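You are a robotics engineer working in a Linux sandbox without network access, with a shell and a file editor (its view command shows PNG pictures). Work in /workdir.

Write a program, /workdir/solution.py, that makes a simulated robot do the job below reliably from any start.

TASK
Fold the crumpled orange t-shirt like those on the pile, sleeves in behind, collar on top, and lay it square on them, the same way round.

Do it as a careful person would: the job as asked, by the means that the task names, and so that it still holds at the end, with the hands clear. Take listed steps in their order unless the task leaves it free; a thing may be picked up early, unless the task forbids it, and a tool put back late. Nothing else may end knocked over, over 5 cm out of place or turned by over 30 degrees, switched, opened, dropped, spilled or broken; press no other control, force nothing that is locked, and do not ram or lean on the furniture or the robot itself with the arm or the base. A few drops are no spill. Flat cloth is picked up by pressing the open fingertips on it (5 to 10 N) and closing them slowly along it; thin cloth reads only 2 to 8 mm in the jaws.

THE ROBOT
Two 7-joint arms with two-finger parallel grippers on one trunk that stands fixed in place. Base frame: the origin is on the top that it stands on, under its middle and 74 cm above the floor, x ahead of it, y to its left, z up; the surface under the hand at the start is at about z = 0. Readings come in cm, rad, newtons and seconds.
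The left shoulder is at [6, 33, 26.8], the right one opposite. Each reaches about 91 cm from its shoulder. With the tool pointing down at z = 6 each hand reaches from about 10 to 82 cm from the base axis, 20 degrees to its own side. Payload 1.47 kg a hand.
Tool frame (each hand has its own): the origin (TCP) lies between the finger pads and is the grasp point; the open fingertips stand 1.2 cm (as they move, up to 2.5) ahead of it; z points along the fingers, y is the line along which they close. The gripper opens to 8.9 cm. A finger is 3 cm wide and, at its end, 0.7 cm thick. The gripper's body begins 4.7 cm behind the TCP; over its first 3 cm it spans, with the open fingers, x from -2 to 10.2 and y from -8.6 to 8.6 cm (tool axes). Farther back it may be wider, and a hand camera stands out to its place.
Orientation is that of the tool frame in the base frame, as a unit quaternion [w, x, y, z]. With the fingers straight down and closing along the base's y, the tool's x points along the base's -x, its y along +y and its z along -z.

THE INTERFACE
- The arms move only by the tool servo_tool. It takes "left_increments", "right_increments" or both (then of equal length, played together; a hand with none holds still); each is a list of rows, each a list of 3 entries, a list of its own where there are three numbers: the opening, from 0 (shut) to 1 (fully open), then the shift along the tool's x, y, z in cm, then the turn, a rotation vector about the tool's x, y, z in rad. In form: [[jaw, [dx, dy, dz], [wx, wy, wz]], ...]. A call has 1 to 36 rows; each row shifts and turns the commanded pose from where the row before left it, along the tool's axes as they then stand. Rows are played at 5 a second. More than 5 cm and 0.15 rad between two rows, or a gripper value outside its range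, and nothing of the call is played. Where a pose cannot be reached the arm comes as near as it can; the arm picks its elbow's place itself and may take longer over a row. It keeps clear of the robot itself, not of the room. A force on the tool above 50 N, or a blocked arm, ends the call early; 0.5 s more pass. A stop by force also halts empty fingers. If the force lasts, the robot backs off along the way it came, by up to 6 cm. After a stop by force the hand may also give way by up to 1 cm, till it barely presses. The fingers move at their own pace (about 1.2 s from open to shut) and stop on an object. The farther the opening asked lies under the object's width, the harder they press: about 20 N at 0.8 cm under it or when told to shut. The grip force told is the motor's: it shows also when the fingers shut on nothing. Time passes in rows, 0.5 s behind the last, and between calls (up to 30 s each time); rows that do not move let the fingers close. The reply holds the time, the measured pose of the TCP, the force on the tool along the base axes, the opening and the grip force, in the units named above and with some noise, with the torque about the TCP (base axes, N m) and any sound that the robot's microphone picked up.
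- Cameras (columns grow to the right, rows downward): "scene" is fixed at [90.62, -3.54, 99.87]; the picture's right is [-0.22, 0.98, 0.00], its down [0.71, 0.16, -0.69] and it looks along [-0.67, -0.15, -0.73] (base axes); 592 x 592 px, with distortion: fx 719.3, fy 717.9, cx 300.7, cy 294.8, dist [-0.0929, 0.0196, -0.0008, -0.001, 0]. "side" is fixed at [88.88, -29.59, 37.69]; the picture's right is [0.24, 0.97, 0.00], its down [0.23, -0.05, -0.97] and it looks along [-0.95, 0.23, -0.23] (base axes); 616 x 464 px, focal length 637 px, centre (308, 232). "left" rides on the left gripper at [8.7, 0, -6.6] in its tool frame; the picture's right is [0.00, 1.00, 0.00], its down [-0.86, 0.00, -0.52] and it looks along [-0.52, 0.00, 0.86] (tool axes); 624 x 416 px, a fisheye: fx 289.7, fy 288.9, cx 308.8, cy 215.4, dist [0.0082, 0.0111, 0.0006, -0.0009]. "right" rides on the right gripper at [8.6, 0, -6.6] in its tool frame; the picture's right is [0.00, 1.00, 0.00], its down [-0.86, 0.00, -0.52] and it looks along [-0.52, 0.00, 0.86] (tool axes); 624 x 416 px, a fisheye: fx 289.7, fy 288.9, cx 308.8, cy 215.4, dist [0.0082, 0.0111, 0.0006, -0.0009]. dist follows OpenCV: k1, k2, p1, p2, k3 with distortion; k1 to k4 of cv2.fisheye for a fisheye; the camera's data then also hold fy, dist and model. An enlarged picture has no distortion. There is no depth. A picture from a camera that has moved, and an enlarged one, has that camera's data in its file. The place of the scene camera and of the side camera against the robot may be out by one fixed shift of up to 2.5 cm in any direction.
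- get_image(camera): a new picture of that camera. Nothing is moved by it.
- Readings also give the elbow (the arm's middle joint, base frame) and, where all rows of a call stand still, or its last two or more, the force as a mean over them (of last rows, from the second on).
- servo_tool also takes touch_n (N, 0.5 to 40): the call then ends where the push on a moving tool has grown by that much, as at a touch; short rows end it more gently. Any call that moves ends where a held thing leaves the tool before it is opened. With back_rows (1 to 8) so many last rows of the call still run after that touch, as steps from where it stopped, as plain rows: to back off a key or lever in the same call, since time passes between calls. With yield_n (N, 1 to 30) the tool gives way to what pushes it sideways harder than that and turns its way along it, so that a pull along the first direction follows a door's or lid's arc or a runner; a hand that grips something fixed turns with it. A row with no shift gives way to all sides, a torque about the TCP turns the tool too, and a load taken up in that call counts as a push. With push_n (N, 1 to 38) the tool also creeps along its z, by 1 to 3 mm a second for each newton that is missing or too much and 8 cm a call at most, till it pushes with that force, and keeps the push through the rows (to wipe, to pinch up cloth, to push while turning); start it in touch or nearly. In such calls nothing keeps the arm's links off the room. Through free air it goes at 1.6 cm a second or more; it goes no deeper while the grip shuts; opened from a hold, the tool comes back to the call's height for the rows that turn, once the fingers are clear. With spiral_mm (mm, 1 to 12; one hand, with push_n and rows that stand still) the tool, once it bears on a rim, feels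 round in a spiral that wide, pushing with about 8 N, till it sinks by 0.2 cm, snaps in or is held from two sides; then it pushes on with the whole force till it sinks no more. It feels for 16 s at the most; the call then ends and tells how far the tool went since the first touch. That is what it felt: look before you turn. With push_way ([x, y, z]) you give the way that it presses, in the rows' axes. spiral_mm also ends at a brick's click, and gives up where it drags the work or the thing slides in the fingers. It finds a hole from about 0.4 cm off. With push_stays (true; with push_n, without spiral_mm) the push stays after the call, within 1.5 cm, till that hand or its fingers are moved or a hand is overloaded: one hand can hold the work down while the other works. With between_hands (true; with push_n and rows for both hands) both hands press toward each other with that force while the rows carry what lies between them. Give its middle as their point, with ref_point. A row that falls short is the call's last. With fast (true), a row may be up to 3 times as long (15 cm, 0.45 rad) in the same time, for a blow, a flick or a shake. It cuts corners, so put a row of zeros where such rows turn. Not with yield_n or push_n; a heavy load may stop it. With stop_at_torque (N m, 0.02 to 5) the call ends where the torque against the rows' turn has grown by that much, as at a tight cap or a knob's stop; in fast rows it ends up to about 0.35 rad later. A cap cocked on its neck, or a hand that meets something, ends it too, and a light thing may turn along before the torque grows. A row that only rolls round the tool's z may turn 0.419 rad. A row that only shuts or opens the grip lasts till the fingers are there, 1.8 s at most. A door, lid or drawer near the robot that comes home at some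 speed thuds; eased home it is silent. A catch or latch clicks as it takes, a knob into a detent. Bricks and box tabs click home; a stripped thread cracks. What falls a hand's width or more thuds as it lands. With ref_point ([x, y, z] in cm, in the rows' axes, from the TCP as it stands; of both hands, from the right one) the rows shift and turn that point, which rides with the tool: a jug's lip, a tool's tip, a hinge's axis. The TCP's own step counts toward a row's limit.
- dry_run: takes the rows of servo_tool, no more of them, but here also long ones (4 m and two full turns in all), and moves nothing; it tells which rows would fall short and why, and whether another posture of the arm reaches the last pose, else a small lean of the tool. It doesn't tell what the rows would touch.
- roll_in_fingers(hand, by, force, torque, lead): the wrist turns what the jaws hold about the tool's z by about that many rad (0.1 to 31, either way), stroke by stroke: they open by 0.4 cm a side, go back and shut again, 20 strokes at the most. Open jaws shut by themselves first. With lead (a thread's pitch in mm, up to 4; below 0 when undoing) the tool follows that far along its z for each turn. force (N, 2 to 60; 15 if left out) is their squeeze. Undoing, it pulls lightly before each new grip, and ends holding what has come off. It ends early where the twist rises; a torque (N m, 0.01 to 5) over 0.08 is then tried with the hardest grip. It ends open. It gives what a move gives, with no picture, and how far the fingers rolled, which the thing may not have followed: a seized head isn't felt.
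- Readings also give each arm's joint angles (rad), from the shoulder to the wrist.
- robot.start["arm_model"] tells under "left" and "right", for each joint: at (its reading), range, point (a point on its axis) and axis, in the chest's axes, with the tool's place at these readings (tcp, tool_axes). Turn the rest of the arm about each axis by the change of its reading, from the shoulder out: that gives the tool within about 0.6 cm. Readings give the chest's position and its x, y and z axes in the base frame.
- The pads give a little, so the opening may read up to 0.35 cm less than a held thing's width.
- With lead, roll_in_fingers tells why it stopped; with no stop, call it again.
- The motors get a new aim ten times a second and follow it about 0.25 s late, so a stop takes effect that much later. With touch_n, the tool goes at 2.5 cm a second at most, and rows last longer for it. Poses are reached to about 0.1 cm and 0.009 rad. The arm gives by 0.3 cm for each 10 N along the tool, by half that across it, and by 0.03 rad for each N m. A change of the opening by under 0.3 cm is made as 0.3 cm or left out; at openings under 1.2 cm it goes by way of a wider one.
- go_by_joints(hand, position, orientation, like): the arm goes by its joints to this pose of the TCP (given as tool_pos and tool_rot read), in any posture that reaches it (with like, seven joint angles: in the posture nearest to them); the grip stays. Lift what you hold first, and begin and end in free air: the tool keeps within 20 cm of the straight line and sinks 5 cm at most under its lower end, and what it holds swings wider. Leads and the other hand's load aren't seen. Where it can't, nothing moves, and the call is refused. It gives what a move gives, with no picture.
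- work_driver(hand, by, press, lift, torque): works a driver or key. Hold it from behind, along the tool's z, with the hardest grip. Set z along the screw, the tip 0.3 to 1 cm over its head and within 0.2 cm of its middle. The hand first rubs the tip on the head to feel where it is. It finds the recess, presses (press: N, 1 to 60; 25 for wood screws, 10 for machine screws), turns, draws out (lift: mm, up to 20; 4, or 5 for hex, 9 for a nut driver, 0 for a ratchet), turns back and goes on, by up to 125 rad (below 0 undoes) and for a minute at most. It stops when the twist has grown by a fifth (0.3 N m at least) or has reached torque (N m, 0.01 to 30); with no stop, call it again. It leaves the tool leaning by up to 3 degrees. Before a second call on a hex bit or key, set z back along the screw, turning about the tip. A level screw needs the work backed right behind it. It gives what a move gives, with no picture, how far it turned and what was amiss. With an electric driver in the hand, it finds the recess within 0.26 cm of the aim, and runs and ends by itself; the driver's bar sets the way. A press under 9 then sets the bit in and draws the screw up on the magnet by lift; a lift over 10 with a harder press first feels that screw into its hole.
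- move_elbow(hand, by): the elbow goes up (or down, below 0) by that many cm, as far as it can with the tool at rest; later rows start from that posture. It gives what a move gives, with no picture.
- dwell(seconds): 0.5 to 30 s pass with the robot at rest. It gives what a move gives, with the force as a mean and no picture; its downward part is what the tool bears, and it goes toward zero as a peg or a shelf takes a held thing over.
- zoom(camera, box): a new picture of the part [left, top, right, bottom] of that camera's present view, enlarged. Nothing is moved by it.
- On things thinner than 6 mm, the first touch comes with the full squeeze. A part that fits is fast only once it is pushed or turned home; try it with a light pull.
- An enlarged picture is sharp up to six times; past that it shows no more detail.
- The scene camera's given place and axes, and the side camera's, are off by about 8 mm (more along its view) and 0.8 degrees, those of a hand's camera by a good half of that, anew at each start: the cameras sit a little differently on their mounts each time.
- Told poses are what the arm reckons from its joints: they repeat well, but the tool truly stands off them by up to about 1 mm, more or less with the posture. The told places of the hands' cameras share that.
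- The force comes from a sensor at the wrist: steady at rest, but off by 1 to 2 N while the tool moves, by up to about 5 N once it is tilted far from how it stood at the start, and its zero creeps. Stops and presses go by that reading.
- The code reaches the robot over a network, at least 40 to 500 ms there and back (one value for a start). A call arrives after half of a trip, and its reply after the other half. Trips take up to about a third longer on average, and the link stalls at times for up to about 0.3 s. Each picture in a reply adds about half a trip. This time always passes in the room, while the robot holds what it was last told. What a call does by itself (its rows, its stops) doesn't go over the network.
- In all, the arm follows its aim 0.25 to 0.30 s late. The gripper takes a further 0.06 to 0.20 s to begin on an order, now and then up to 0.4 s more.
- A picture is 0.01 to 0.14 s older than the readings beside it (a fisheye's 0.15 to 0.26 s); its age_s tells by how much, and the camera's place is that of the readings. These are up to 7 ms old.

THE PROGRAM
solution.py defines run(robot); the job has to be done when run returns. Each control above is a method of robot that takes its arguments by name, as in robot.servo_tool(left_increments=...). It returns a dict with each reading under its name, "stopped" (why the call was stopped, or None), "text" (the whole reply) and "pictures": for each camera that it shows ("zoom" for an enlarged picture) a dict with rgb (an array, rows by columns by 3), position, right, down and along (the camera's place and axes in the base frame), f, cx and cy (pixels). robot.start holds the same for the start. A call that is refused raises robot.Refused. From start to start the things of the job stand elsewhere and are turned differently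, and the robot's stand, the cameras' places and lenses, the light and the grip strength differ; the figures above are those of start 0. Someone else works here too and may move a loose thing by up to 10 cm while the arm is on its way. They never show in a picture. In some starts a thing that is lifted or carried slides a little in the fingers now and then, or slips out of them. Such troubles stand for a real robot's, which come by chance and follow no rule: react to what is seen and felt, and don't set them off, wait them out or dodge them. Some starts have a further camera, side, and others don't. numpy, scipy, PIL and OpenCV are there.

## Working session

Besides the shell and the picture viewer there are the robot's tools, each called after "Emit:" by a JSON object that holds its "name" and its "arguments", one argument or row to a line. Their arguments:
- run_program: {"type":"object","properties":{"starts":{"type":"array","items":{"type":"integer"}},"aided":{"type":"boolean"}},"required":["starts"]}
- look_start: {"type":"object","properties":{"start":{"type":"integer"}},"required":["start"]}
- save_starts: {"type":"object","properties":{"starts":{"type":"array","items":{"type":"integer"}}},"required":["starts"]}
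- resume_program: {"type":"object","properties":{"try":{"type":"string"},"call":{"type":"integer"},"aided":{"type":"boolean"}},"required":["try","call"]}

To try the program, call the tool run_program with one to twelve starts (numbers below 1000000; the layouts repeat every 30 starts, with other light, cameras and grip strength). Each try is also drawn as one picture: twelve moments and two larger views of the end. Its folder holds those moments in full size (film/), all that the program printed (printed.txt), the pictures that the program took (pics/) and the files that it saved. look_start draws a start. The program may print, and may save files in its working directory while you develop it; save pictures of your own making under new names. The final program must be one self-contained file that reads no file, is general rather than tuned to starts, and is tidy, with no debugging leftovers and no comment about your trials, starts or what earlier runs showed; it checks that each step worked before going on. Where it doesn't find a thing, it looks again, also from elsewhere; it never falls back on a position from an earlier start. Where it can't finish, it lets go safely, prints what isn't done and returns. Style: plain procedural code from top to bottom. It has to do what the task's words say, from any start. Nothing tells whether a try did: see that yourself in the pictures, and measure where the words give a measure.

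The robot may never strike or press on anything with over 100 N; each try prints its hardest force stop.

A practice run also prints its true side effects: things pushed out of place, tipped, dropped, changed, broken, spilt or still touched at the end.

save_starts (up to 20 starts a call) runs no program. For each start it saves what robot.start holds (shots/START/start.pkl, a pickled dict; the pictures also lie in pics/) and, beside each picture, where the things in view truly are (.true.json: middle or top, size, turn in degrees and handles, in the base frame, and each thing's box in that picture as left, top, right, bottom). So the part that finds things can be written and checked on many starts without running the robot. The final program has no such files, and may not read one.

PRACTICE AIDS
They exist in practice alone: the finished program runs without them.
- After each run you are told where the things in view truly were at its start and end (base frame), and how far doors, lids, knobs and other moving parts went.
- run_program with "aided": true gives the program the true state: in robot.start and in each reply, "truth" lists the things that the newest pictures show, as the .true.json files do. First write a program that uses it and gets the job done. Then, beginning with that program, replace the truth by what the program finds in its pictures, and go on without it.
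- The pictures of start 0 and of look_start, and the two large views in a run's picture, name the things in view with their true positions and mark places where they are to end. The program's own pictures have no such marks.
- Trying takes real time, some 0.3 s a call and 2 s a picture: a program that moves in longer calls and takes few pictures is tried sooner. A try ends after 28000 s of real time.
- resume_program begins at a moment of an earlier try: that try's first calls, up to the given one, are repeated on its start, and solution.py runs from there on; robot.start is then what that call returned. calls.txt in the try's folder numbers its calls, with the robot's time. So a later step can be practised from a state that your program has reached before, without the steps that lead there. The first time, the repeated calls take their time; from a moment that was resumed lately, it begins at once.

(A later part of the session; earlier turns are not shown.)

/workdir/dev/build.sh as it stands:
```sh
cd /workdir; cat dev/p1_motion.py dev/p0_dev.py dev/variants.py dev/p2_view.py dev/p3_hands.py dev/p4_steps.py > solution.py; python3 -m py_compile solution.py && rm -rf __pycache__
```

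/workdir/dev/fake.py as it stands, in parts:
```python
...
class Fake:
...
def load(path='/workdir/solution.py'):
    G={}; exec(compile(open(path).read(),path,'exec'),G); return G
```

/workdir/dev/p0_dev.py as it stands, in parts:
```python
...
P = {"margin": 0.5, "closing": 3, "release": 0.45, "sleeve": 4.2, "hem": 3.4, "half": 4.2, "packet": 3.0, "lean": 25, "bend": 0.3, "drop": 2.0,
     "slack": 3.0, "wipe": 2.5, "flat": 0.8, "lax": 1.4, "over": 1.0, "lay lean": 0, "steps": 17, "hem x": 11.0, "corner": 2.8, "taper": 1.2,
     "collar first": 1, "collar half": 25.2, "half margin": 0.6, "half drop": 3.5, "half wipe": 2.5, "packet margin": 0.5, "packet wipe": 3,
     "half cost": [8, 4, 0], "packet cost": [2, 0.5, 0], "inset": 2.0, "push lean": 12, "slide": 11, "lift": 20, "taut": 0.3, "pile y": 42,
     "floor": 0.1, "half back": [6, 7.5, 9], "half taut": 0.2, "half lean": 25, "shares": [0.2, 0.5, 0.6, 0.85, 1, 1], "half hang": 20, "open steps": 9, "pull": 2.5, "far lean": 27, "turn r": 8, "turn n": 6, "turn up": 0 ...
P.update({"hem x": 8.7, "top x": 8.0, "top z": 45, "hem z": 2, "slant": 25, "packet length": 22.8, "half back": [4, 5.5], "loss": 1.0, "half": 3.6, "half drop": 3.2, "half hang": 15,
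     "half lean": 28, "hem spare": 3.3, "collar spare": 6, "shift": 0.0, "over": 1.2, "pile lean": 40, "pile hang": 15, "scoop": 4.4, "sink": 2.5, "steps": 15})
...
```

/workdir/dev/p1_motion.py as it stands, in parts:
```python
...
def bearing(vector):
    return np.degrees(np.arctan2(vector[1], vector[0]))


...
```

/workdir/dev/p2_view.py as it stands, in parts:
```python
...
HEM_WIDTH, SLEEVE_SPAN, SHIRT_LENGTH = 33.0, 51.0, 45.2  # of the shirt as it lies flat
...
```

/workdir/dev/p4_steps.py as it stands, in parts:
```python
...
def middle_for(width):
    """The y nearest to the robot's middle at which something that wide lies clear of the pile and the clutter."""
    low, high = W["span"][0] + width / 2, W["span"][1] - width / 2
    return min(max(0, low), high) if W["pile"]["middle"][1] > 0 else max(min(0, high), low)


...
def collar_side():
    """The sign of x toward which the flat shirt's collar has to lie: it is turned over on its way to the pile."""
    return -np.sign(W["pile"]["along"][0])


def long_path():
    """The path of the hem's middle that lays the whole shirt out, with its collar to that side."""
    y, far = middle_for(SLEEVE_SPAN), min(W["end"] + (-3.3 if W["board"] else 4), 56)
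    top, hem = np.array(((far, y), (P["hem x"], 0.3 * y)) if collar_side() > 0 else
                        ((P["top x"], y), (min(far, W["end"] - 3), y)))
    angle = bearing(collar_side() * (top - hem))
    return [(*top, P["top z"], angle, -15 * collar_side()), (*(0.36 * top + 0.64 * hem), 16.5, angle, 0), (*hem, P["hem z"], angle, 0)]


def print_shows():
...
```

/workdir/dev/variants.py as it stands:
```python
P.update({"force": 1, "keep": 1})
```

```bash
cd /workdir; cat dev/synth.py; cat dev/fake.py; cat dev/sum.py; cat dev/bk.py; cat dev/rows.py; cat dev/state.py
```

```text
import sys,os,time,numpy as np,cv2
sys.path.insert(0,'/workdir/dev'); import fake
os.makedirs('/tmp/f',exist_ok=True); os.chdir('/tmp/f')
LAY={'A32':(0,50.8,False,(30.7,32.1),None),'A42':(13,50.8,False,(30.7,42.1),None),'B53':(5,53.7,True,(4.3,-57.1),(17.5,26.75)),'B58':(4,58.3,True,(9.3,-52.1),(22.7,30.5)),'B63':(6,63.6,True,(14.3,-57.1),(28.5,25.5)),'B63b':(19,63.6,True,(14.3,-52.1),(28.7,31.7))}
def layout(sid):
    s=sid%30; return 'B53' if s in(5,12) else 'B58' if s in (4,11,17,22) else 'B63' if s in (6,9,18,19,20,25) else 'A42' if s in (13,14,15,16,24,26,29) else 'A32'
def setup(name,quiet=False):
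    G=fake.load(); W=G['W']; sid,end,board,pile,bk=LAY[name]
    G['log']=(lambda *a: print('     ',*a) if (str(a[0]).startswith(('  plan','  back','  pile','  fl','  fi','  hems')) and not quiet and not (str(a[0]).startswith('  back') and float(a[0].split()[1])>2)) else None); G["keep"]=lambda *a:None; W["kept"]=0; G['truth_now']=lambda:''
    r=fake.Fake(G,sid); G['begin'](r); W['end']=end; W['board']=board; W['walls']=[-200,end] if board else [-18,200]
    cl=np.mgrid[bk[0]+3:47:6j,bk[1]+3:41:3j].reshape(2,-1).T if bk else np.zeros((0,2))
    G['note_things']({'middle':np.array(pile),'along':np.array([1.,0])*(1 if board else -1),'width':21.5,'length':24.4,'top':4.1},cl)
    G['go_look'](); return G,W,r
def cloth(G,poly):
    v=np.ones(G['MAP_SHAPE']+(3,),np.float32)
    cv2.fillPoly(v,[np.round((np.array(poly)-G['MAP_FROM'])/G['CELL'])[:,::-1].astype(np.int32)],(1,.48,.25))
    return G['find_cloth']([(v,np.ones(G['MAP_SHAPE'],bool))]*2)
H=[(16.4,3),(16.4,27.3),(19.5,26.2),(24.3,34.7),(15.2,41),(5.9,45.2)]
def shape(G,origin,along,left,right,v0=3):
    side=lambda f:H if not f else [(9.9,v0),(10.5,43),(5.9,45.2)]
    pts=side(left)+[(0,43.3)]+[(-u,v) for u,v in side(right)[::-1]]
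    return cloth(G,np.array(origin)+np.array(pts)@np.array([G['normal'](along),along],float))
if __name__=='__main__':
  for name in sys.argv[2:] or LAY:
    G,W,r=setup(name); print(name,W['span']); what=sys.argv[1]; G['P']['strict']=0
    def t(label,f):
        t0=time.time(); a=W['now']['time']; r.worst=0; r.q6=9; r.sw=0; ok=f(); G['go_look'](); print('  ',label,ok,W['stage'],'cpu %.1f sim %.1f miss %.1f q6 %.2f q3 %.1f'%(time.time()-t0,W['now']['time']-a,r.worst,r.q6,r.sw))
    path=G['long_path'](); al=G['heading'](path[2][3]); o=np.array(path[2][:2])-3.5*al
    G['look_at_pile']=lambda p:None
    if 'f' in what:
        for k,c in enumerate((shape(G,o,al,0,0),shape(G,o,al,1,0),shape(G,o,al,1,1))): t('fold%d'%k,lambda:G['next_step'](c))
    if 'p' in what:
        home=W['pile']; goal=G['place_in_reach'](W['pile']); print(goal)
        if goal is not None:
            t('out',lambda:G['slide_pile'](dict(home,middle=goal),(0,1))); print(W['pile']['middle'])
        if goal is not None:
            for m,a,tu in (((26,-2),180,90),((26,-2),180,-90),((33,-2),270,90),((33,-2),90,-90)):
                t('turn%d'%tu,lambda:G['turn_packet']({'middle':np.array(m,float)},tu))
            for a in (0,15,-15):
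                w=G['heading'](a); c=shape(G,np.array([33,0])-33.4*w,w,1,1,21.6); t('place%d'%a,lambda:G['put_on_pile'](c,G['box_of'](c['mask'],w)))
        for sl in (6,10) if goal is None else ():
            c=shape(G,o+(43.2+sl)*al,-al,1,1,21.6); t('place%d'%sl,lambda:G['put_on_pile'](c,G['box_of'](c['mask'],-al)))
        if goal is not None: t('back',lambda:G['slide_pile'](home,(1,0))); print(W['pile']['middle'])
    def hem(c,show):
        G['print_shows']=lambda:show; W['stage']='open'; W['hem_holds']=0
        k=G['find_corners'](c); return G['open_further'](c,k,[h for h in G['find_hems'](c,k) if h[0]<2.5])
    if 'r' in what: t('relay',lambda:hem(shape(G,o,al,0,0),False))
    if 't' in what:
        y=G['middle_for'](54); e=min(W['end']-3,50)
        T=cloth(G,[(e,y-16.5),(e,y+16.5),(27,y+16.5),(23,y+26),(18,y+16),(18,y-16),(23,y-26),(27,y-16.5)])
        t('T',lambda:hem(T,False))
        for c0 in (T,shape(G,o,al,0,0)):
            t('turn',lambda:hem(c0,True))
            if not W['turned']: print('NO TURN'); continue
            a,b=W['turned']
            c=cloth(G,[a,b,b+[0,-22],a+[0,-22]]); t('repick',lambda:hem(c,False))
"""Kinematic stand-in for the robot, to shake out errors before a real try."""
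import pickle, sys, json, os, numpy as np
from scipy.spatial.transform import Rotation as Rot
class Fake:
    class Refused(Exception): pass
    def __init__(s,G,sid):
        s.G=G; s.start=pickle.load(open(f'/workdir/shots/{sid}/start.pkl','rb'))
        s.start['truth']=json.load(open(f'/workdir/shots/{sid}/pics/000_scene.true.json'))['things']; s.now=dict(s.start); s.pics=None
    def servo_tool(s,**k):
        G=s.G; n=dict(s.now)
        if 'touch_n' in k and 'left_increments' in k and 'right_increments' in k:
            n_=int(np.clip(31.9-(G['pose_of']('left')[1]-G['pose_of']('right')[1]),2,5)); k={a:(b[:n_] if a.endswith('ments') else b) for a,b in k.items()}
        for h in G['HANDS']:
            rows=k.get(h+'_increments')
            if not rows: continue
            assert len(rows)<=36
            p=np.array(n[h+'_tool_pos'],float); r=Rot.from_quat(np.roll(n[h+'_tool_rot'],-1)); path=[]
            for j,d,w in rows:
                f=3 if k.get('fast') else 1
                assert np.linalg.norm(d)<=5*f and np.linalg.norm(w)<=0.15*f+1e-9 and 0<=j<=1,(d,w,j)
                p=p+r.apply(d); r=r*Rot.from_rotvec(w)
                up=r.apply([0,0,-1]); lean=up[:2]/max(np.hypot(*up[:2]),1e-9)*np.degrees(np.arccos(np.clip(up[2],-1,1)))
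                a=Rot.from_rotvec(np.radians([lean[1],-lean[0],0])).apply(r.apply([0,1,0]))
                path.append(np.r_[p+r.apply([0,0,2.45]),np.degrees(np.arctan2(-a[0],a[1])),lean,j])
            q,miss=G['follow'](h,np.array(n[h+'_joint angles']),np.array(path)[None])
            s.worst=max(getattr(s,'worst',0),miss.max()); s.q6=min(getattr(s,'q6',9),q[0,:,5].min()); s.sw=max(getattr(s,'sw',0),abs(q[0,:,2]).max()); n[h+'_joint angles']=q[0,-1].tolist(); n[h+'_tool_pos']=p.tolist(); n[h+'_tool_rot']=np.roll(r.as_quat(),1).tolist(); n[h+'_finger_gap']=max(0.35,8.88*j); T=len(rows)*0.2+0.7
        n['time']+=T; n['text']=''; n['stopped']='touch' if 'touch_n' in k else None; s.now=n; return n
    def go_by_joints(s,hand,position,orientation,like):
        G=s.G; n=dict(s.now); q,_=G['follow'](hand,np.array(like,float),np.tile(G['LOOK'][hand],(1,4,1))); n[hand+'_joint angles']=q[0,-1].tolist(); n[hand+'_tool_pos']=position; n[hand+'_tool_rot']=orientation; s.now=n; return n
    def dwell(s,seconds): return s.now
    def get_image(s,camera):
        return dict(s.now,pictures=s.pics or s.start['pictures'],truth=s.start['truth'])
def load(path='/workdir/solution.py'):
    G={}; exec(compile(open(path).read(),path,'exec'),G); return G
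import sys,re,glob,ast,numpy as np
run=sys.argv[1]; starts=sys.argv[2:]
def tr(l):
    m=re.search(r"\{'own_corners.*\}",l)
    if not m: return ""
    t=ast.literal_eval(m.group(0))
    return " ".join("%s(%d,%d,%d)"%(n,*np.round(c)) for n,c in zip(["H0","H1","S1","S0"],t['own_corners']))+" N(%d,%d,%d)"%tuple(np.round(t['neck']))
for d in sorted(glob.glob('/workdir/runs/%s_start*'%run),key=lambda s:int(s.split('start')[1].split('_')[0])):
    s=d.split('start')[1]
    if starts and s not in starts: continue
    print("==",s,end='')
    for l in open(d+'/log.txt'):
        b=l[l.index(']')+2:].rstrip() if ']' in l else ''
        if b.startswith('LOOK'):
            m=re.search(r"LOOK (\d+) (\w+) area (\d+) print (\d+)",l)
            print("\n L%s %s a%s p%s"%m.groups(),tr(l),end='')
        elif b.startswith('OP'): print(' >'+b[3:],end='')
        elif b.startswith('stretched'): print(" w%.1f"%float(b.split()[1]),end='')
        elif b.startswith('face'): print(' face',[int(float(x)) for x in re.findall(r'\(([\d.]+)\)',b.split(']')[0])],end='')
        elif b.startswith('  hems'): print(' hem',re.findall(r'\(np.float64\(([\d.]+)\), \[',b)[:1],end='')
        elif '!!' in l and 'changed by as much' not in l: print(" !!"+b.split('!!')[1][:60],end='')
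    print()
"""bk.py RUN [starts]: enlarged flat, one side, strip, halved, last halved and pile pictures -> dev/a.png"""
import sys,glob,cv2,numpy as np,json,re,os
sys.path.insert(0,'/workdir/dev'); from big import view; from cam import load
rows=[]; S=0.17
num=lambda d:int(d.split('start')[-1].split('_')[0])
for d in sorted(glob.glob('/workdir/runs/'+sys.argv[1]+'*'),key=num):
    if sys.argv[2:] and str(num(d)) not in sys.argv[2:]: continue
    L=open(d+'/log.txt').read(); st=re.findall(r'LOOK \d+ (\w+) area',L)
    if 'one_side' not in st: continue
    ps=[load(f) for f in sorted(glob.glob(d+'/pics/*_left.png'))]
    ps=[p for p in ps if abs(p['position'][1]-15)<2 and p['position'][2]>50 and abs(p['position'][0]-30)<2][-len(st):]
    k=len(st)-1-st[::-1].index('one_side'); idx=list(range(k-1,len(st)))
    if len(idx)>5: idx=idx[:4]+idx[-1:]
    ims=[view(ps[i],1.2,3,59,*((-29,27) if j<1 else (-29,15) if j<2 else (-20,16)),S) for j,i in enumerate(idx)]
    if 'placed' in L:
        pl=re.findall(r"\] pile \{'middle': (\[[^\]]*\])",L.split('placed')[0]); c=np.array(eval(pl[-1]))
        side='left' if c[1]>0 else 'right'
        t=float(re.search(r'\[ *([\d.]+) +\d+\] placed',L)[1])
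        calls=[l.split() for l in open(d+'/calls.txt') if l.strip()]
        fs=[f for f in sorted(glob.glob(d+f'/pics/*_{side}.png')) if np.linalg.norm(load(f)['position'][:2]-c)<17 and load(f)['position'][2]<52]
        n=len(re.findall(r'\] pile [{N]',L.split('placed')[1]))
        fs=fs[-2:]
        for f in fs[-1:]: ims.append(view(load(f),5.5,c[0]-28,c[0]+28,c[1]-20,c[1]+20,S))
        fin=sorted(glob.glob(d+f'/pics/*_{side}.png'))[-1]
        if c[1]<0:
            p=json.load(open('/workdir/dev/piles.json'))[str(num(d)%30)] or [4.3,-52.1]
            ims.append(view(load(fin),5.5,p[0]-28,p[0]+28,p[1]-20,p[1]+20,S))
    im=np.hstack([i[:int(56/S)-1] for i in ims]); cv2.putText(im,str(num(d)),(40,40),0,.8,(255,0,0),2); rows.append(im)
w=max(r.shape[1] for r in rows)
cv2.imwrite('/workdir/dev/a.png',np.vstack([np.pad(r,((0,0),(0,w-r.shape[1]),(0,0))) for r in rows]))
"""One row of kept pictures per try: rows.py RUN scale [starts...]"""
import sys,glob,cv2,numpy as np
run=sys.argv[1]; sc=float(sys.argv[2]); only=[int(a) for a in sys.argv[3:]]; rows=[]
num=lambda d:int(d.split('start')[-1].split('_')[0])
for d in sorted(glob.glob(f'/workdir/runs/{run}_*'),key=num):
    if only and num(d) not in only: continue
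    fs=sorted(glob.glob(d+'/v*.png')); fs=[f for f in fs if 'face' not in f]
    ps=[f for f in fs if 'pile' in f]; fs=[f for f in fs if f not in ps]+(ps[-1:] if len(ps)>1 and fs and ps[-1]>fs[-1] else [])
    ims=[]
    for f in fs:
        im=cv2.imread(f); im=cv2.copyMakeBorder(im,0,250-im.shape[0],0,290-im.shape[1],0)[:,15:275]
        im=cv2.resize(im,None,fx=sc,fy=sc,interpolation=cv2.INTER_AREA); cv2.putText(im,'%d %s'%(num(d),f.split('/')[-1][1:-4]),(2,11),0,0.42,(255,0,0),1); ims.append(im)
    n=int(2000/(260*sc))
    rows+=[np.hstack(ims[i:i+n]) for i in range(0,len(ims),n)]
w=max(r.shape[1] for r in rows)
cv2.imwrite('/workdir/dev/a.png',np.vstack([cv2.copyMakeBorder(r,0,0,0,w-r.shape[1],0) for r in rows]))
"""state.py TRY LOOKNO 'dict(...)' -> variants.py with the state at that look; prints the call to resume from."""
import sys,pickle,base64,numpy as np
d=f'/workdir/runs/{sys.argv[1]}'; W=pickle.load(open(f'{d}/state{int(sys.argv[2]):02d}.pkl','rb'))
W['call']-=2
open('/workdir/dev/variants.py','w').write("STATE = %r\nRESUME = %r\n"%(base64.b64encode(pickle.dumps(W,protocol=2)),eval(sys.argv[3]) if len(sys.argv)>3 else {}))
L=open(d+'/calls.txt').read().split('\n'); print('call',W['call'],W['stage'],[l for l in L if l and abs(int(l.split()[0])-W['call'])<3])
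```

```bash
cd /workdir; cat > dev/synth.py <<'EOF'
import sys,os,time,numpy as np,cv2
sys.path.insert(0,'/workdir/dev'); import fake
os.makedirs('/tmp/f',exist_ok=True); os.chdir('/tmp/f')
LAY={'A32':(0,50.8,False,(30.7,32.1),None),'A42':(13,50.8,False,(30.7,42.1),None),'B53':(5,53.7,True,(4.3,-57.1),(17.5,26.75)),'B58':(4,58.3,True,(9.3,-52.1),(22.7,30.5)),'B63':(6,63.6,True,(14.3,-57.1),(28.5,25.5)),'B63b':(19,63.6,True,(14.3,-52.1),(28.7,31.7))}
def layout(sid):
    s=sid%30; return 'B53' if s in(5,12) else 'B58' if s in (4,11,17,22) else 'B63' if s in (6,9,18,19,20,25) else 'A42' if s in (13,14,15,16,24,26,29) else 'A32'
def setup(name,quiet=False):
    G=fake.load(); W=G['W']; sid,end,board,pile,bk=LAY[name]
    G['log']=(lambda *a: print('     ',*a) if (str(a[0]).startswith(('  plan','  back','  pile','  fi','OP')) and not quiet and not (str(a[0]).startswith(('  back','  plan rel','  plan carry')) and float(a[0].split()[-1])>1.5)) else None); G["keep"]=lambda *a:None; W["kept"]=0; G['truth_now']=lambda:''
    r=fake.Fake(G,sid); G['begin'](r); W['end']=end; W['board']=board; W['walls']=[-200,end] if board else [-18,200]; W['step']=0
    cl=np.mgrid[bk[0]+3:47:6j,bk[1]+3:41:3j].reshape(2,-1).T if bk else np.zeros((0,2))
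    G['note_things']({'middle':np.array(pile),'along':np.array([1.,0])*(1 if board else -1),'width':20.8,'length':23,'top':4.1},cl)
    G['P'].update(eval(os.environ.get('PP','{}')))
    G['go_look'](); return G,W,r
def cloth(G,poly):
    v=np.ones(G['MAP_SHAPE']+(3,),np.float32)
    cv2.fillPoly(v,[np.round((np.array(poly)-G['MAP_FROM'])/G['CELL'])[:,::-1].astype(np.int32)],(1,.48,.25))
    return G['find_cloth']([(v,np.ones(G['MAP_SHAPE'],bool))]*2)
H=[(16.4,1),(16.4,27.3),(19.5,26.2),(24.3,34.7),(15.2,41),(5.9,45.2)]
def shape(G,origin,along,left,right,v0=1):
    side=lambda f:H if not f else [(9.9,v0),(10.5,43),(5.9,45.2)]
    pts=side(left)+[(0,43.9)]+[(-u,v) for u,v in side(right)[::-1]]
    return cloth(G,np.array(origin)+np.array(pts)@np.array([G['normal'](along),along],float))
if __name__=='__main__':
  for name in sys.argv[2:] or LAY:
    G,W,r=setup(name); print(name,W['span']); what=sys.argv[1]
    def t(label,f):
        t0=time.time(); a=W['now']['time']; r.worst=0; r.q6=9; r.sw=0; ok=f(); G['go_look'](); print('  ',label,ok,W['stage'],'cpu %.1f sim %.1f miss %.1f q6 %.2f q3 %.1f'%(time.time()-t0,W['now']['time']-a,r.worst,r.q6,r.sw))
    path=G['long_path'](); al=G['collar_side']()*G['heading'](path[2][3]); o=np.array(path[2][:2])-3.0*al
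    print('  hem',o.round(1),'along',al.round(2))
    G['look_at_pile']=lambda p:None
    if 'f' in what:
        for k,c in enumerate((shape(G,o,al,0,0),shape(G,o,al,1,0),shape(G,o,al,1,1))): t('fold%d'%k,lambda:G['next_step'](c))
    if 'h' in what:
        for sl in (0,3):
            c=shape(G,o+sl*al,al,1,1); t('half%d'%sl,lambda:G['fold_in_half'](c,G['box_of'](c['mask'],al)))
    if 'p' in what:
        home=W['pile']; goal=G['place_in_reach'](W['pile']); print(goal)
        if goal is not None:
            if 's' in what: t('out',lambda:G['slide_pile'](dict(home,middle=goal),(0,1))); print(W['pile']['middle'])
            else: G['note_things'](dict(home,middle=goal),W['clutter'])
        W['hem half']=20.4
        for sl in (-2,2):
            c=shape(G,o+sl*al,al,1,1,22.4); t('place%d'%sl,lambda:G['put_on_pile'](c,G['box_of'](c['mask'],al)))
        if goal is not None and 's' in what: t('back',lambda:G['slide_pile'](home,(1,0))); print(W['pile']['middle'])
        if 'o' in what:
            pile=W['pile']; t('off',lambda:G['draw_out']([(k, pile["middle"] + (5 - 4 * k) * pile["along"], pile["along"]) for k in range(3)], pile["top"] + 2))
    def hem(c,show):
        G['print_shows']=lambda:show; W['stage']='open'; W['hem_holds']=0
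        k=G['find_corners'](c); return G['open_further'](c,k,G['find_hems'](c,k))
    if 'r' in what: t('relay',lambda:hem(shape(G,o,al,0,0),False))
    if 't' in what:
        y=G['middle_for'](54); e=min(W['end']-3,50)
        T=cloth(G,[(e,y-16.5),(e,y+16.5),(27,y+16.5),(23,y+26),(18,y+16),(18,y-16),(23,y-26),(27,y-16.5)])
        t('T',lambda:hem(T,False))
        for c0 in (T,shape(G,o,al,0,0)):
            c0=dict(c0,area=1200)
            t('turn',lambda:hem(c0,True))
            if not W['turned']: print('NO TURN'); continue
            a,b=W['turned']; s=np.sign(a[1]+b[1])
            c=cloth(G,[a,b,b+[0,-22*s],a+[0,-22*s]]); t('repick',lambda:hem(c,False))
EOF
sh dev/build.sh; (python3 dev/synth.py f A32 A42 B53 > /tmp/o1 2>&1 &  python3 dev/synth.py f B58 B63 B63b > /tmp/o2 2>&1; wait); cat /tmp/o1 /tmp/o2 | cut -c1-200
```

```text
A32 (np.float64(-45.0), np.float64(20.5))
  hem [ 5.7 -1.3] along [ 1.   -0.08]
        plan ['left', 'right'] room 2.7 cost 0.9 it2 bend 2.7  tilts [0, 0]
   fold0 False one side cpu 1.1 sim 16.1 miss 0.0 q6 0.34 q3 2.4
        first fold [10.1 10.8] [10.1, 10.3, 10.1, 10.3, 10.2, 10.3, 10.2, 10.4, 10.3, 10.4, 10.4, 10.5, 10.6, 10.5, 10.7, 10.5, 10.7, 10.6] [16.7, 16.5, 16.6, 16.5, 16.6, 16.7, 16.5, 16.6]
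        plan ['right', 'left'] room 2.9 cost 1.0 it6 bend 7.1  tilts [0, 5]
   fold1 False both sides cpu 2.2 sim 14.1 miss 0.0 q6 0.40 q3 1.0
        plan ['left', 'right'] room 1.8 cost 7.4 it8 bend 8.6 Rjoints 2.2@3 Rself 1.8@3 tilts [11, 26]
        plan ['left', 'right'] room 2.1 cost 8.1 it8 bend 7.5 Rself 2.1@3 tilts [7, 24]
   fold2 False halved cpu 4.1 sim 19.5 miss 0.0 q6 0.33 q3 0.6
A42 (np.float64(-45.0), np.float64(30.5))
  hem [5.7 0. ] along [1. 0.]
        plan ['left', 'right'] room 2.7 cost 1.0 it6 bend 4.2  tilts [0, 4]
   fold0 False one side cpu 1.5 sim 15.9 miss 0.0 q6 0.32 q3 2.4
        first fold [10.2 10.5] [10.2, 10.2, 10.2, 10.2, 10.4, 10.4, 10.4, 10.4, 10.4, 10.3, 10.3, 10.3, 10.3, 10.3, 10.3, 10.5, 10.5, 10.5, 10.5] [16.6, 16.7, 16.7, 16.7, 16.7, 16.7, 16.7, 16.7]
        plan ['right', 'left'] room 2.8 cost 0.7 it2 bend 3.0  tilts [0, 2]
   fold1 False both sides cpu 1.1 sim 17.3 miss 0.0 q6 0.33 q3 2.6
        plan ['left', 'right'] room 2.4 cost 5.6 it2 bend 3.9  tilts [13, 17]
   fold2 False halved cpu 1.0 sim 19.1 miss 0.0 q6 0.33 q3 0.6
B53 (np.float64(-45.0), np.float64(22.45))
  hem [53.4 -3.1] along [-1.  0.]
        plan ['left', 'right'] room 2.3 cost 3.2 it7 bend 11.8  tilts [7, 30]
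        plan ['right', 'left'] room 2.4 cost 2.9 it5 bend 9.2  tilts [16, 26]
        plan release 1.4 it2 bend 3.7 Rmast 1.4@0
   fold0 False one side cpu 3.2 sim 17.1 miss 0.0 q6 0.31 q3 1.9
        first fold [ 9.9 10.9] [10.0, 10.0, 10.0, 10.0, 10.3, 10.3, 10.3, 10.3, 10.4, 10.4, 10.4, 10.4, 10.4, 10.4, 10.5, 10.7, 10.7, 10.8, 10.8] [16.6, 16.6, 16.6, 16.6, 16.5, 16.5, 16.5, 16.5]
        plan ['right', 'left'] room 2.0 cost 3.6 it3 bend 12.4 Ljoints 2.0@2 tilts [16, 26]
        plan ['left', 'right'] room 2.5 cost 2.4 it4 bend 8.9  tilts [11, 28]
   fold1 False both sides cpu 1.7 sim 14.1 miss 0.0 q6 0.29 q3 0.7
        plan ['left', 'right'] room -2.0 cost 14.7 it1 bend 2.2 Ljoints 0.9@3 Lwalls -1.9@3 Rjoints 0.4@3 Rself 1.1@7 Rwalls -2.0@3 tilts [16, 16]
        plan ['left', 'right'] room -0.6 cost 13.5 it1 bend 2.9 Ljoints 1.2@3 Lwalls -0.4@3 Rjoints 0.4@3 Rself 1.2@7 Rwalls -0.6@3 tilts [16, 15]
        plan ['left', 'right'] room -1.0 cost 15.9 it5 bend 10.6 Ljoints 1.1@2 Rjoints -0.4@3 Rself 1.4@7 Rwalls -1.0@3 tilts [23, 21]
        plan ['left', 'right'] room -2.1 cost 17.3 it1 bend 1.6 Ljoints 0.9@3 Lwalls -2.1@3 Rjoints 0.8@3 Rself 0.8@7 Rwalls -1.5@3 tilts [15, 19]
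        plan ['left', 'right'] room 2.2 cost 10.7 it5 bend 10.0  tilts [15, 30]
        plan ['left', 'right'] room -0.8 cost 16.1 it1 bend 2.2 Ljoints 1.2@3 Lwalls -0.4@3 Rjoints 1.3@2 Rself 1.1@7 Rwalls -0.8@3 tilts [16, 15]
        plan ['left', 'right'] room -1.0 cost 17.8 it2 bend 4.0 Rjoints 0.9@3 Rself 1.9@7 Rwalls -1.0@3 = 1.3@1 tilts [20, 22]
        plan carry -110.0 it0 bend 0.0 Rreach -110.0@0 Rjoints 0.1@0 Rwalls -5.9@0
   fold2 False halved cpu 14.4 sim 23.7 miss 0.1 q6 -0.05 q3 2.3
B58 (np.float64(-40.5), np.float64(26.2))
  hem [58.  0.] along [-1.  0.]
        plan ['left', 'right'] room 2.7 cost 2.0 it6 bend 8.6  tilts [3, 28]
        plan ['right', 'left'] room 2.3 cost 3.2 it2 bend 13.3  tilts [6, 27]
   fold0 False one side cpu 1.8 sim 16.9 miss 0.0 q6 0.30 q3 2.3
        first fold [10.1 10.7] [10.2, 10.2, 10.2, 10.2, 10.4, 10.4, 10.4, 10.4, 10.4, 10.4, 10.4, 10.4, 10.4, 10.4, 10.4, 10.7, 10.7, 10.7, 10.7] [16.7, 16.7, 16.7, 16.7, 16.7, 16.7, 16.7, 16.7]
        plan ['right', 'left'] room 2.6 cost 2.9 it7 bend 17.2  tilts [10, 27]
        plan ['left', 'right'] room 2.6 cost 2.0 it2 bend 8.8  tilts [4, 27]
   fold1 False both sides cpu 3.7 sim 17.1 miss 0.0 q6 0.30 q3 2.1
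        plan ['left', 'right'] room -1.8 cost 14.5 it1 bend 3.7 Ljoints 1.6@3 Lwalls -1.8@3 Rself 1.1@7 Rwalls -1.6@3 = -1.8@1 tilts [16, 18]
        plan ['left', 'right'] room -0.2 cost 12.7 it1 bend 2.6 Ljoints 1.5@3 Lwalls -0.1@3 Rjoints 0.5@3 Rwalls -0.2@3 tilts [18, 17]
        plan ['left', 'right'] room -0.8 cost 15.5 it2 bend 11.2 Ljoints 0.6@3 Lwalls -0.8@3 Rwalls 0.2@3 = 1.5@1 tilts [23, 26]
        plan ['left', 'right'] room -1.6 cost 16.4 it1 bend 2.4 Ljoints 1.7@3 Lwalls -1.6@3 Rself -0.3@7 tilts [18, 19]
        plan ['left', 'right'] room -0.3 cost 15.0 it1 bend 2.4 Ljoints 1.6@3 Lwalls -0.3@3 Rjoints 0.4@3 Rwalls -0.1@3 tilts [17, 18]
        plan ['left', 'right'] room 2.4 cost 10.8 it4 bend 14.2  tilts [30, 15]
        plan ['left', 'right'] room -1.4 cost 18.4 it1 bend 1.6 Ljoints 1.3@3 Lwalls -1.3@3 Rjoints 1.2@3 Rself 0.1@7 Rwalls -1.4@3 tilts [20, 19]
        plan carry -43.1 it0 bend 0.0 Lreach -43.1@0 Ljoints 0.0@0 Lwalls -2.1@0
   fold2 False halved cpu 11.0 sim 24.1 miss 0.2 q6 -0.04 q3 2.3
B63 (np.float64(-45.0), np.float64(21.2))
  hem [59.  -4.3] along [-1.  0.]
        plan ['left', 'right'] room 2.7 cost 0.7 it1 bend 0.7  tilts [0, 7]
   fold0 False one side cpu 1.0 sim 15.7 miss 0.0 q6 0.30 q3 0.4
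        first fold [10.  10.6] [10.1, 10.1, 10.1, 10.1, 10.3, 10.3, 10.3, 10.3, 10.3, 10.3, 10.3, 10.3, 10.3, 10.3, 10.3, 10.6, 10.6, 10.6, 10.6] [16.6, 16.6, 16.6, 16.6, 16.6, 16.6, 16.6, 16.6]
        plan ['right', 'left'] room 2.3 cost 1.5 it1 bend 0.7  tilts [5, 7]
        plan ['left', 'right'] room 2.8 cost 0.4 it1 bend 0.3  tilts [0, 7]
   fold1 False both sides cpu 1.1 sim 13.9 miss 0.0 q6 0.32 q3 0.4
        plan ['left', 'right'] room 2.8 cost 5.6 it7 bend 8.5  tilts [18, 18]
   fold2 False halved cpu 2.0 sim 20.1 miss 0.1 q6 0.17 q3 2.5
B63b (np.float64(-40.5), np.float64(27.400000000000002))
  hem [59.  0.] along [-1.  0.]
        plan ['left', 'right'] room 2.8 cost 0.5 it1 bend 0.3  tilts [0, 8]
   fold0 False one side cpu 0.8 sim 16.9 miss 0.0 q6 0.30 q3 1.0
        first fold [10.1 10.7] [10.2, 10.2, 10.2, 10.2, 10.4, 10.4, 10.4, 10.4, 10.4, 10.4, 10.4, 10.4, 10.4, 10.4, 10.4, 10.7, 10.7, 10.7, 10.7] [16.7, 16.7, 16.7, 16.7, 16.7, 16.7, 16.7, 16.7]
        plan ['right', 'left'] room 2.7 cost 0.9 it1 bend 1.5  tilts [7, 7]
   fold1 False both sides cpu 0.9 sim 16.9 miss 0.0 q6 0.30 q3 1.0
        plan ['left', 'right'] room 1.4 cost 7.9 it3 bend 6.1 Ljoints 1.4@3 Lwalls 2.0@3 Rself 2.1@7 tilts [14, 17]
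        plan ['left', 'right'] room 2.4 cost 7.3 it3 bend 4.2  tilts [9, 11]
   fold2 False halved cpu 4.5 sim 20.1 miss 0.0 q6 0.19 q3 2.2
```

```bash
cd /workdir; python3 - <<'EOF'
s=open('dev/p4_steps.py').read()
old=s[s.index('    y, far = middle_for(SLEEVE_SPAN), min(W["end"] + (-3.3'):s.index('    angle = bearing(collar_side() * (top - hem))')]
new='''    y, far = middle_for(SLEEVE_SPAN), min(W["end"] + (-3.3 if W["board"] else 4), 56)
    if collar_side() > 0:
        top, hem = np.array([far, y]), np.array([P["hem x"], 0.3 * y])
    else:
        hem = np.array([np.clip(W["end"] - 6.5, 49, 56), y])
        top = np.array([max(hem[0] - 45, P["top x"]), y])
'''
s=s.replace(old,new)
open('dev/p4_steps.py','w').write(s)
s=open('dev/p0_dev.py').read()
s=s.replace('"top x": 8.0','"top x": 7.0').replace('"half back": [4, 5.5], "loss"','"half back": [4, 5.5, 7], "loss"')
open('dev/p0_dev.py','w').write(s)
s=open('dev/fake.py').read()
s=s.replace("""            p=np.array(n[h+'_tool_pos'],float); r=""","""            if 'push_n' in k and all(np.linalg.norm(x[1])<1e-6 for x in rows):
                n[h+'_tool_pos']=list(np.array(n[h+'_tool_pos'])-[0,0,0.75])
            p=np.array(n[h+'_tool_pos'],float); r=""")
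open('dev/fake.py','w').write(s)
EOF
sh dev/build.sh; (python3 dev/synth.py fh B53 > /tmp/o1 2>&1 &  python3 dev/synth.py fh B58 B63 > /tmp/o2 2>&1; wait); cat /tmp/o1 /tmp/o2 | grep -v "first fold" | cut -c1-200
```

```text
B53 (np.float64(-45.0), np.float64(22.45))
  hem [52.  -3.1] along [-1.  0.]
        plan ['left', 'right'] room 1.7 cost 3.7 it4 bend 6.2 Rjoints 1.7@2 Rwalls 2.2@3 = 2.1@2 tilts [3, 17]
        plan ['right', 'left'] room 2.5 cost 2.3 it2 bend 4.5  tilts [19, 21]
   fold0 False one side cpu 4.2 sim 17.1 miss 0.0 q6 0.32 q3 1.8
        plan ['right', 'left'] room 2.5 cost 2.3 it4 bend 7.6  tilts [8, 20]
        plan ['left', 'right'] room 2.7 cost 1.9 it4 bend 6.2  tilts [13, 21]
   fold1 False both sides cpu 3.4 sim 18.3 miss 0.0 q6 0.30 q3 2.6
        plan ['left', 'right'] room -0.7 cost 12.1 it1 bend 2.5 Ljoints 0.5@3 Lwalls -0.7@3 Rjoints 1.2@3 Rself 0.8@7 Rwalls -0.6@3 tilts [15, 15]
        plan ['left', 'right'] room 0.3 cost 11.3 it1 bend 2.3 Ljoints 0.7@3 Lwalls 0.3@3 Rjoints 0.6@3 Rwalls 0.3@3 tilts [13, 12]
        plan ['left', 'right'] room -0.3 cost 13.9 it1 bend 4.1 Ljoints 2.0@3 Lwalls -0.3@3 Rjoints 2.0@3 Rself 0.7@7 Rwalls -0.2@3 tilts [17, 17]
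        plan ['left', 'right'] room -0.6 cost 14.3 it2 bend 4.8 Lwalls 0.3@3 Rjoints 1.0@2 Rwalls -0.6@3 tilts [20, 16]
        plan ['left', 'right'] room 0.6 cost 12.3 it1 bend 3.1 Ljoints 2.2@3 Lwalls 1.8@3 Rjoints 0.6@3 Rwalls 1.5@3 tilts [13, 11]
        plan ['left', 'right'] room 0.3 cost 13.5 it1 bend 1.7 Ljoints 1.4@3 Lwalls 0.5@3 Rjoints 0.6@3 Rwalls 0.3@3 tilts [14, 13]
        plan ['left', 'right'] room 0.2 cost 13.5 it1 bend 1.9 Ljoints 0.7@3 Lwalls 0.3@3 Rjoints 1.2@7 Rwalls 0.2@3 tilts [13, 12]
        plan ['left', 'right'] room -0.7 cost 16.5 it1 bend 2.1 Ljoints 1.1@3 Lwalls -0.7@3 Rjoints 1.3@3 Rself 1.3@7 Rwalls -0.7@3 tilts [16, 15]
        plan ['left', 'right'] room 1.9 cost 12.5 it8 bend 8.0 Ljoints 2.0@2 Lwalls 1.9@3 Rself 1.9@7 Rmast 2.0@1 tilts [13, 18]
        plan ['left', 'right'] room 1.5 cost 12.7 it1 bend 2.5 Ljoints 2.2@3 Lwalls 1.8@3 Rjoints 1.9@2 Rwalls 1.5@3 tilts [13, 11]
        plan ['left', 'right'] room 0.6 cost 15.3 it1 bend 2.9 Ljoints 0.9@3 Lwalls 1.0@3 Rjoints 1.3@2 Rself 1.7@6 Rwalls 0.6@3 tilts [17, 14]
   fold2 False halved cpu 22.2 sim 19.5 miss 0.2 q6 0.15 q3 2.2
        plan ['left', 'right'] room -0.7 cost 12.1 it1 bend 2.5 Ljoints 0.5@3 Lwalls -0.7@3 Rjoints 1.2@3 Rself 0.8@7 Rwalls -0.6@3 tilts [15, 15]
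        plan ['left', 'right'] room 0.3 cost 11.3 it1 bend 2.3 Ljoints 0.7@3 Lwalls 0.3@3 Rjoints 0.6@3 Rwalls 0.3@3 tilts [13, 12]
        plan ['left', 'right'] room -0.3 cost 13.9 it1 bend 4.1 Ljoints 2.0@3 Lwalls -0.3@3 Rjoints 2.0@3 Rself 0.7@7 Rwalls -0.2@3 tilts [17, 17]
        plan ['left', 'right'] room -0.6 cost 14.3 it2 bend 4.8 Lwalls 0.3@3 Rjoints 1.0@2 Rwalls -0.6@3 tilts [20, 16]
        plan ['left', 'right'] room 0.6 cost 12.3 it1 bend 3.1 Ljoints 2.2@3 Lwalls 1.8@3 Rjoints 0.6@3 Rwalls 1.5@3 tilts [13, 11]
        plan ['left', 'right'] room 0.3 cost 13.5 it1 bend 1.7 Ljoints 1.4@3 Lwalls 0.5@3 Rjoints 0.6@3 Rwalls 0.3@3 tilts [14, 13]
        plan ['left', 'right'] room 0.2 cost 13.5 it1 bend 1.9 Ljoints 0.7@3 Lwalls 0.3@3 Rjoints 1.2@7 Rwalls 0.2@3 tilts [13, 12]
        plan ['left', 'right'] room -0.7 cost 16.5 it1 bend 2.1 Ljoints 1.1@3 Lwalls -0.7@3 Rjoints 1.3@3 Rself 1.3@7 Rwalls -0.7@3 tilts [16, 15]
        plan ['left', 'right'] room 1.9 cost 12.5 it8 bend 8.0 Ljoints 2.0@2 Lwalls 1.9@3 Rself 1.9@7 Rmast 2.0@1 tilts [13, 18]
        plan ['left', 'right'] room 1.5 cost 12.7 it1 bend 2.5 Ljoints 2.2@3 Lwalls 1.8@3 Rjoints 1.9@2 Rwalls 1.5@3 tilts [13, 11]
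        plan ['left', 'right'] room 0.6 cost 15.3 it1 bend 2.9 Ljoints 0.9@3 Lwalls 1.0@3 Rjoints 1.3@2 Rself 1.7@6 Rwalls 0.6@3 tilts [17, 14]
   half0 True halved cpu 18.5 sim 19.5 miss 0.2 q6 0.15 q3 2.2
        plan ['left', 'right'] room 1.7 cost 7.6 it8 bend 6.7 Rjoints 1.7@3 Rwalls 1.7@3 tilts [17, 12]
        plan ['left', 'right'] room 1.7 cost 8.6 it3 bend 3.4 Rjoints 1.7@3 Rwalls 2.2@3 tilts [9, 7]
        plan release 0.2 it0 bend 0.0 Ljoints 0.2@2
   half3 True halved cpu 6.4 sim 20.5 miss 0.0 q6 0.19 q3 2.8
B58 (np.float64(-40.5), np.float64(26.2))
  hem [54.8  0. ] along [-1.  0.]
        plan ['left', 'right'] room 2.4 cost 1.5 it1 bend 0.6  tilts [0, 13]
   fold0 False one side cpu 0.8 sim 16.9 miss 0.0 q6 0.26 q3 1.1
        plan ['right', 'left'] room 2.7 cost 1.2 it2 bend 3.2  tilts [12, 11]
   fold1 False both sides cpu 1.2 sim 16.9 miss 0.0 q6 0.28 q3 0.7
        plan ['left', 'right'] room 0.6 cost 9.2 it1 bend 2.4 Ljoints 1.3@3 Lwalls 0.7@3 Rjoints 1.3@3 Rself 2.0@7 Rwalls 0.6@3 tilts [13, 12]
        plan ['left', 'right'] room 1.5 cost 9.2 it4 bend 5.2 Lreach 2.1@1 Lwalls 2.2@3 Rjoints 1.5@3 tilts [13, 15]
        plan ['left', 'right'] room 1.0 cost 11.1 it3 bend 6.5 Ljoints 1.7@2 Lwalls 1.0@3 Rjoints 1.8@3 tilts [14, 22]
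        plan ['left', 'right'] room 1.2 cost 10.7 it2 bend 6.3 Lwalls 1.8@3 Rjoints 1.8@3 Rwalls 1.2@3 = 1.6@1 tilts [18, 16]
        plan ['left', 'right'] room 2.4 cost 8.6 it2 bend 1.7  tilts [7, 7]
   fold2 False halved cpu 11.0 sim 19.5 miss 0.0 q6 0.37 q3 2.2
        plan ['left', 'right'] room 0.6 cost 9.2 it1 bend 2.4 Ljoints 1.3@3 Lwalls 0.7@3 Rjoints 1.3@3 Rself 2.0@7 Rwalls 0.6@3 tilts [13, 12]
        plan ['left', 'right'] room 1.5 cost 9.2 it4 bend 5.2 Lreach 2.1@1 Lwalls 2.2@3 Rjoints 1.5@3 tilts [13, 15]
        plan ['left', 'right'] room 1.0 cost 11.1 it3 bend 6.5 Ljoints 1.7@2 Lwalls 1.0@3 Rjoints 1.8@3 tilts [14, 22]
        plan ['left', 'right'] room 1.2 cost 10.7 it2 bend 6.3 Lwalls 1.8@3 Rjoints 1.8@3 Rwalls 1.2@3 = 1.6@1 tilts [18, 16]
        plan ['left', 'right'] room 2.4 cost 8.6 it2 bend 1.7  tilts [7, 7]
   half0 True halved cpu 11.7 sim 19.5 miss 0.0 q6 0.37 q3 2.2
        plan ['left', 'right'] room 2.1 cost 5.9 it8 bend 1.7 Ljoints 2.1@3 Rjoints 2.1@3 tilts [6, 6]
   half3 True halved cpu 1.8 sim 19.1 miss 0.0 q6 0.29 q3 0.5
B63 (np.float64(-45.0), np.float64(21.2))
  hem [59.  -4.3] along [-1.  0.]
        plan ['left', 'right'] room 2.7 cost 0.7 it1 bend 0.7  tilts [0, 7]
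   fold0 False one side cpu 0.6 sim 15.7 miss 0.0 q6 0.30 q3 0.4
        plan ['right', 'left'] room 2.3 cost 1.5 it1 bend 0.7  tilts [5, 7]
   fold1 False both sides cpu 0.7 sim 15.7 miss 0.0 q6 0.33 q3 0.6
        plan ['left', 'right'] room 1.6 cost 7.2 it1 bend 1.4 Ljoints 2.1@3 Lwalls 1.7@3 Rjoints 1.6@3 Rself 2.1@7 Rwalls 1.7@3 tilts [12, 13]
        plan ['left', 'right'] room 2.3 cost 7.5 it4 bend 4.9  tilts [11, 9]
   fold2 False halved cpu 5.8 sim 19.7 miss 0.0 q6 0.25 q3 2.2
        plan ['left', 'right'] room 1.6 cost 7.2 it1 bend 1.4 Ljoints 2.1@3 Lwalls 1.7@3 Rjoints 1.6@3 Rself 2.1@7 Rwalls 1.7@3 tilts [12, 13]
        plan ['left', 'right'] room 2.3 cost 7.5 it4 bend 4.9  tilts [11, 9]
   half0 True halved cpu 6.0 sim 19.7 miss 0.0 q6 0.25 q3 2.2
        plan ['left', 'right'] room 2.8 cost 4.6 it1 bend 0.7  tilts [3, 3]
   half3 True halved cpu 0.9 sim 20.1 miss 0.0 q6 0.33 q3 2.2
```

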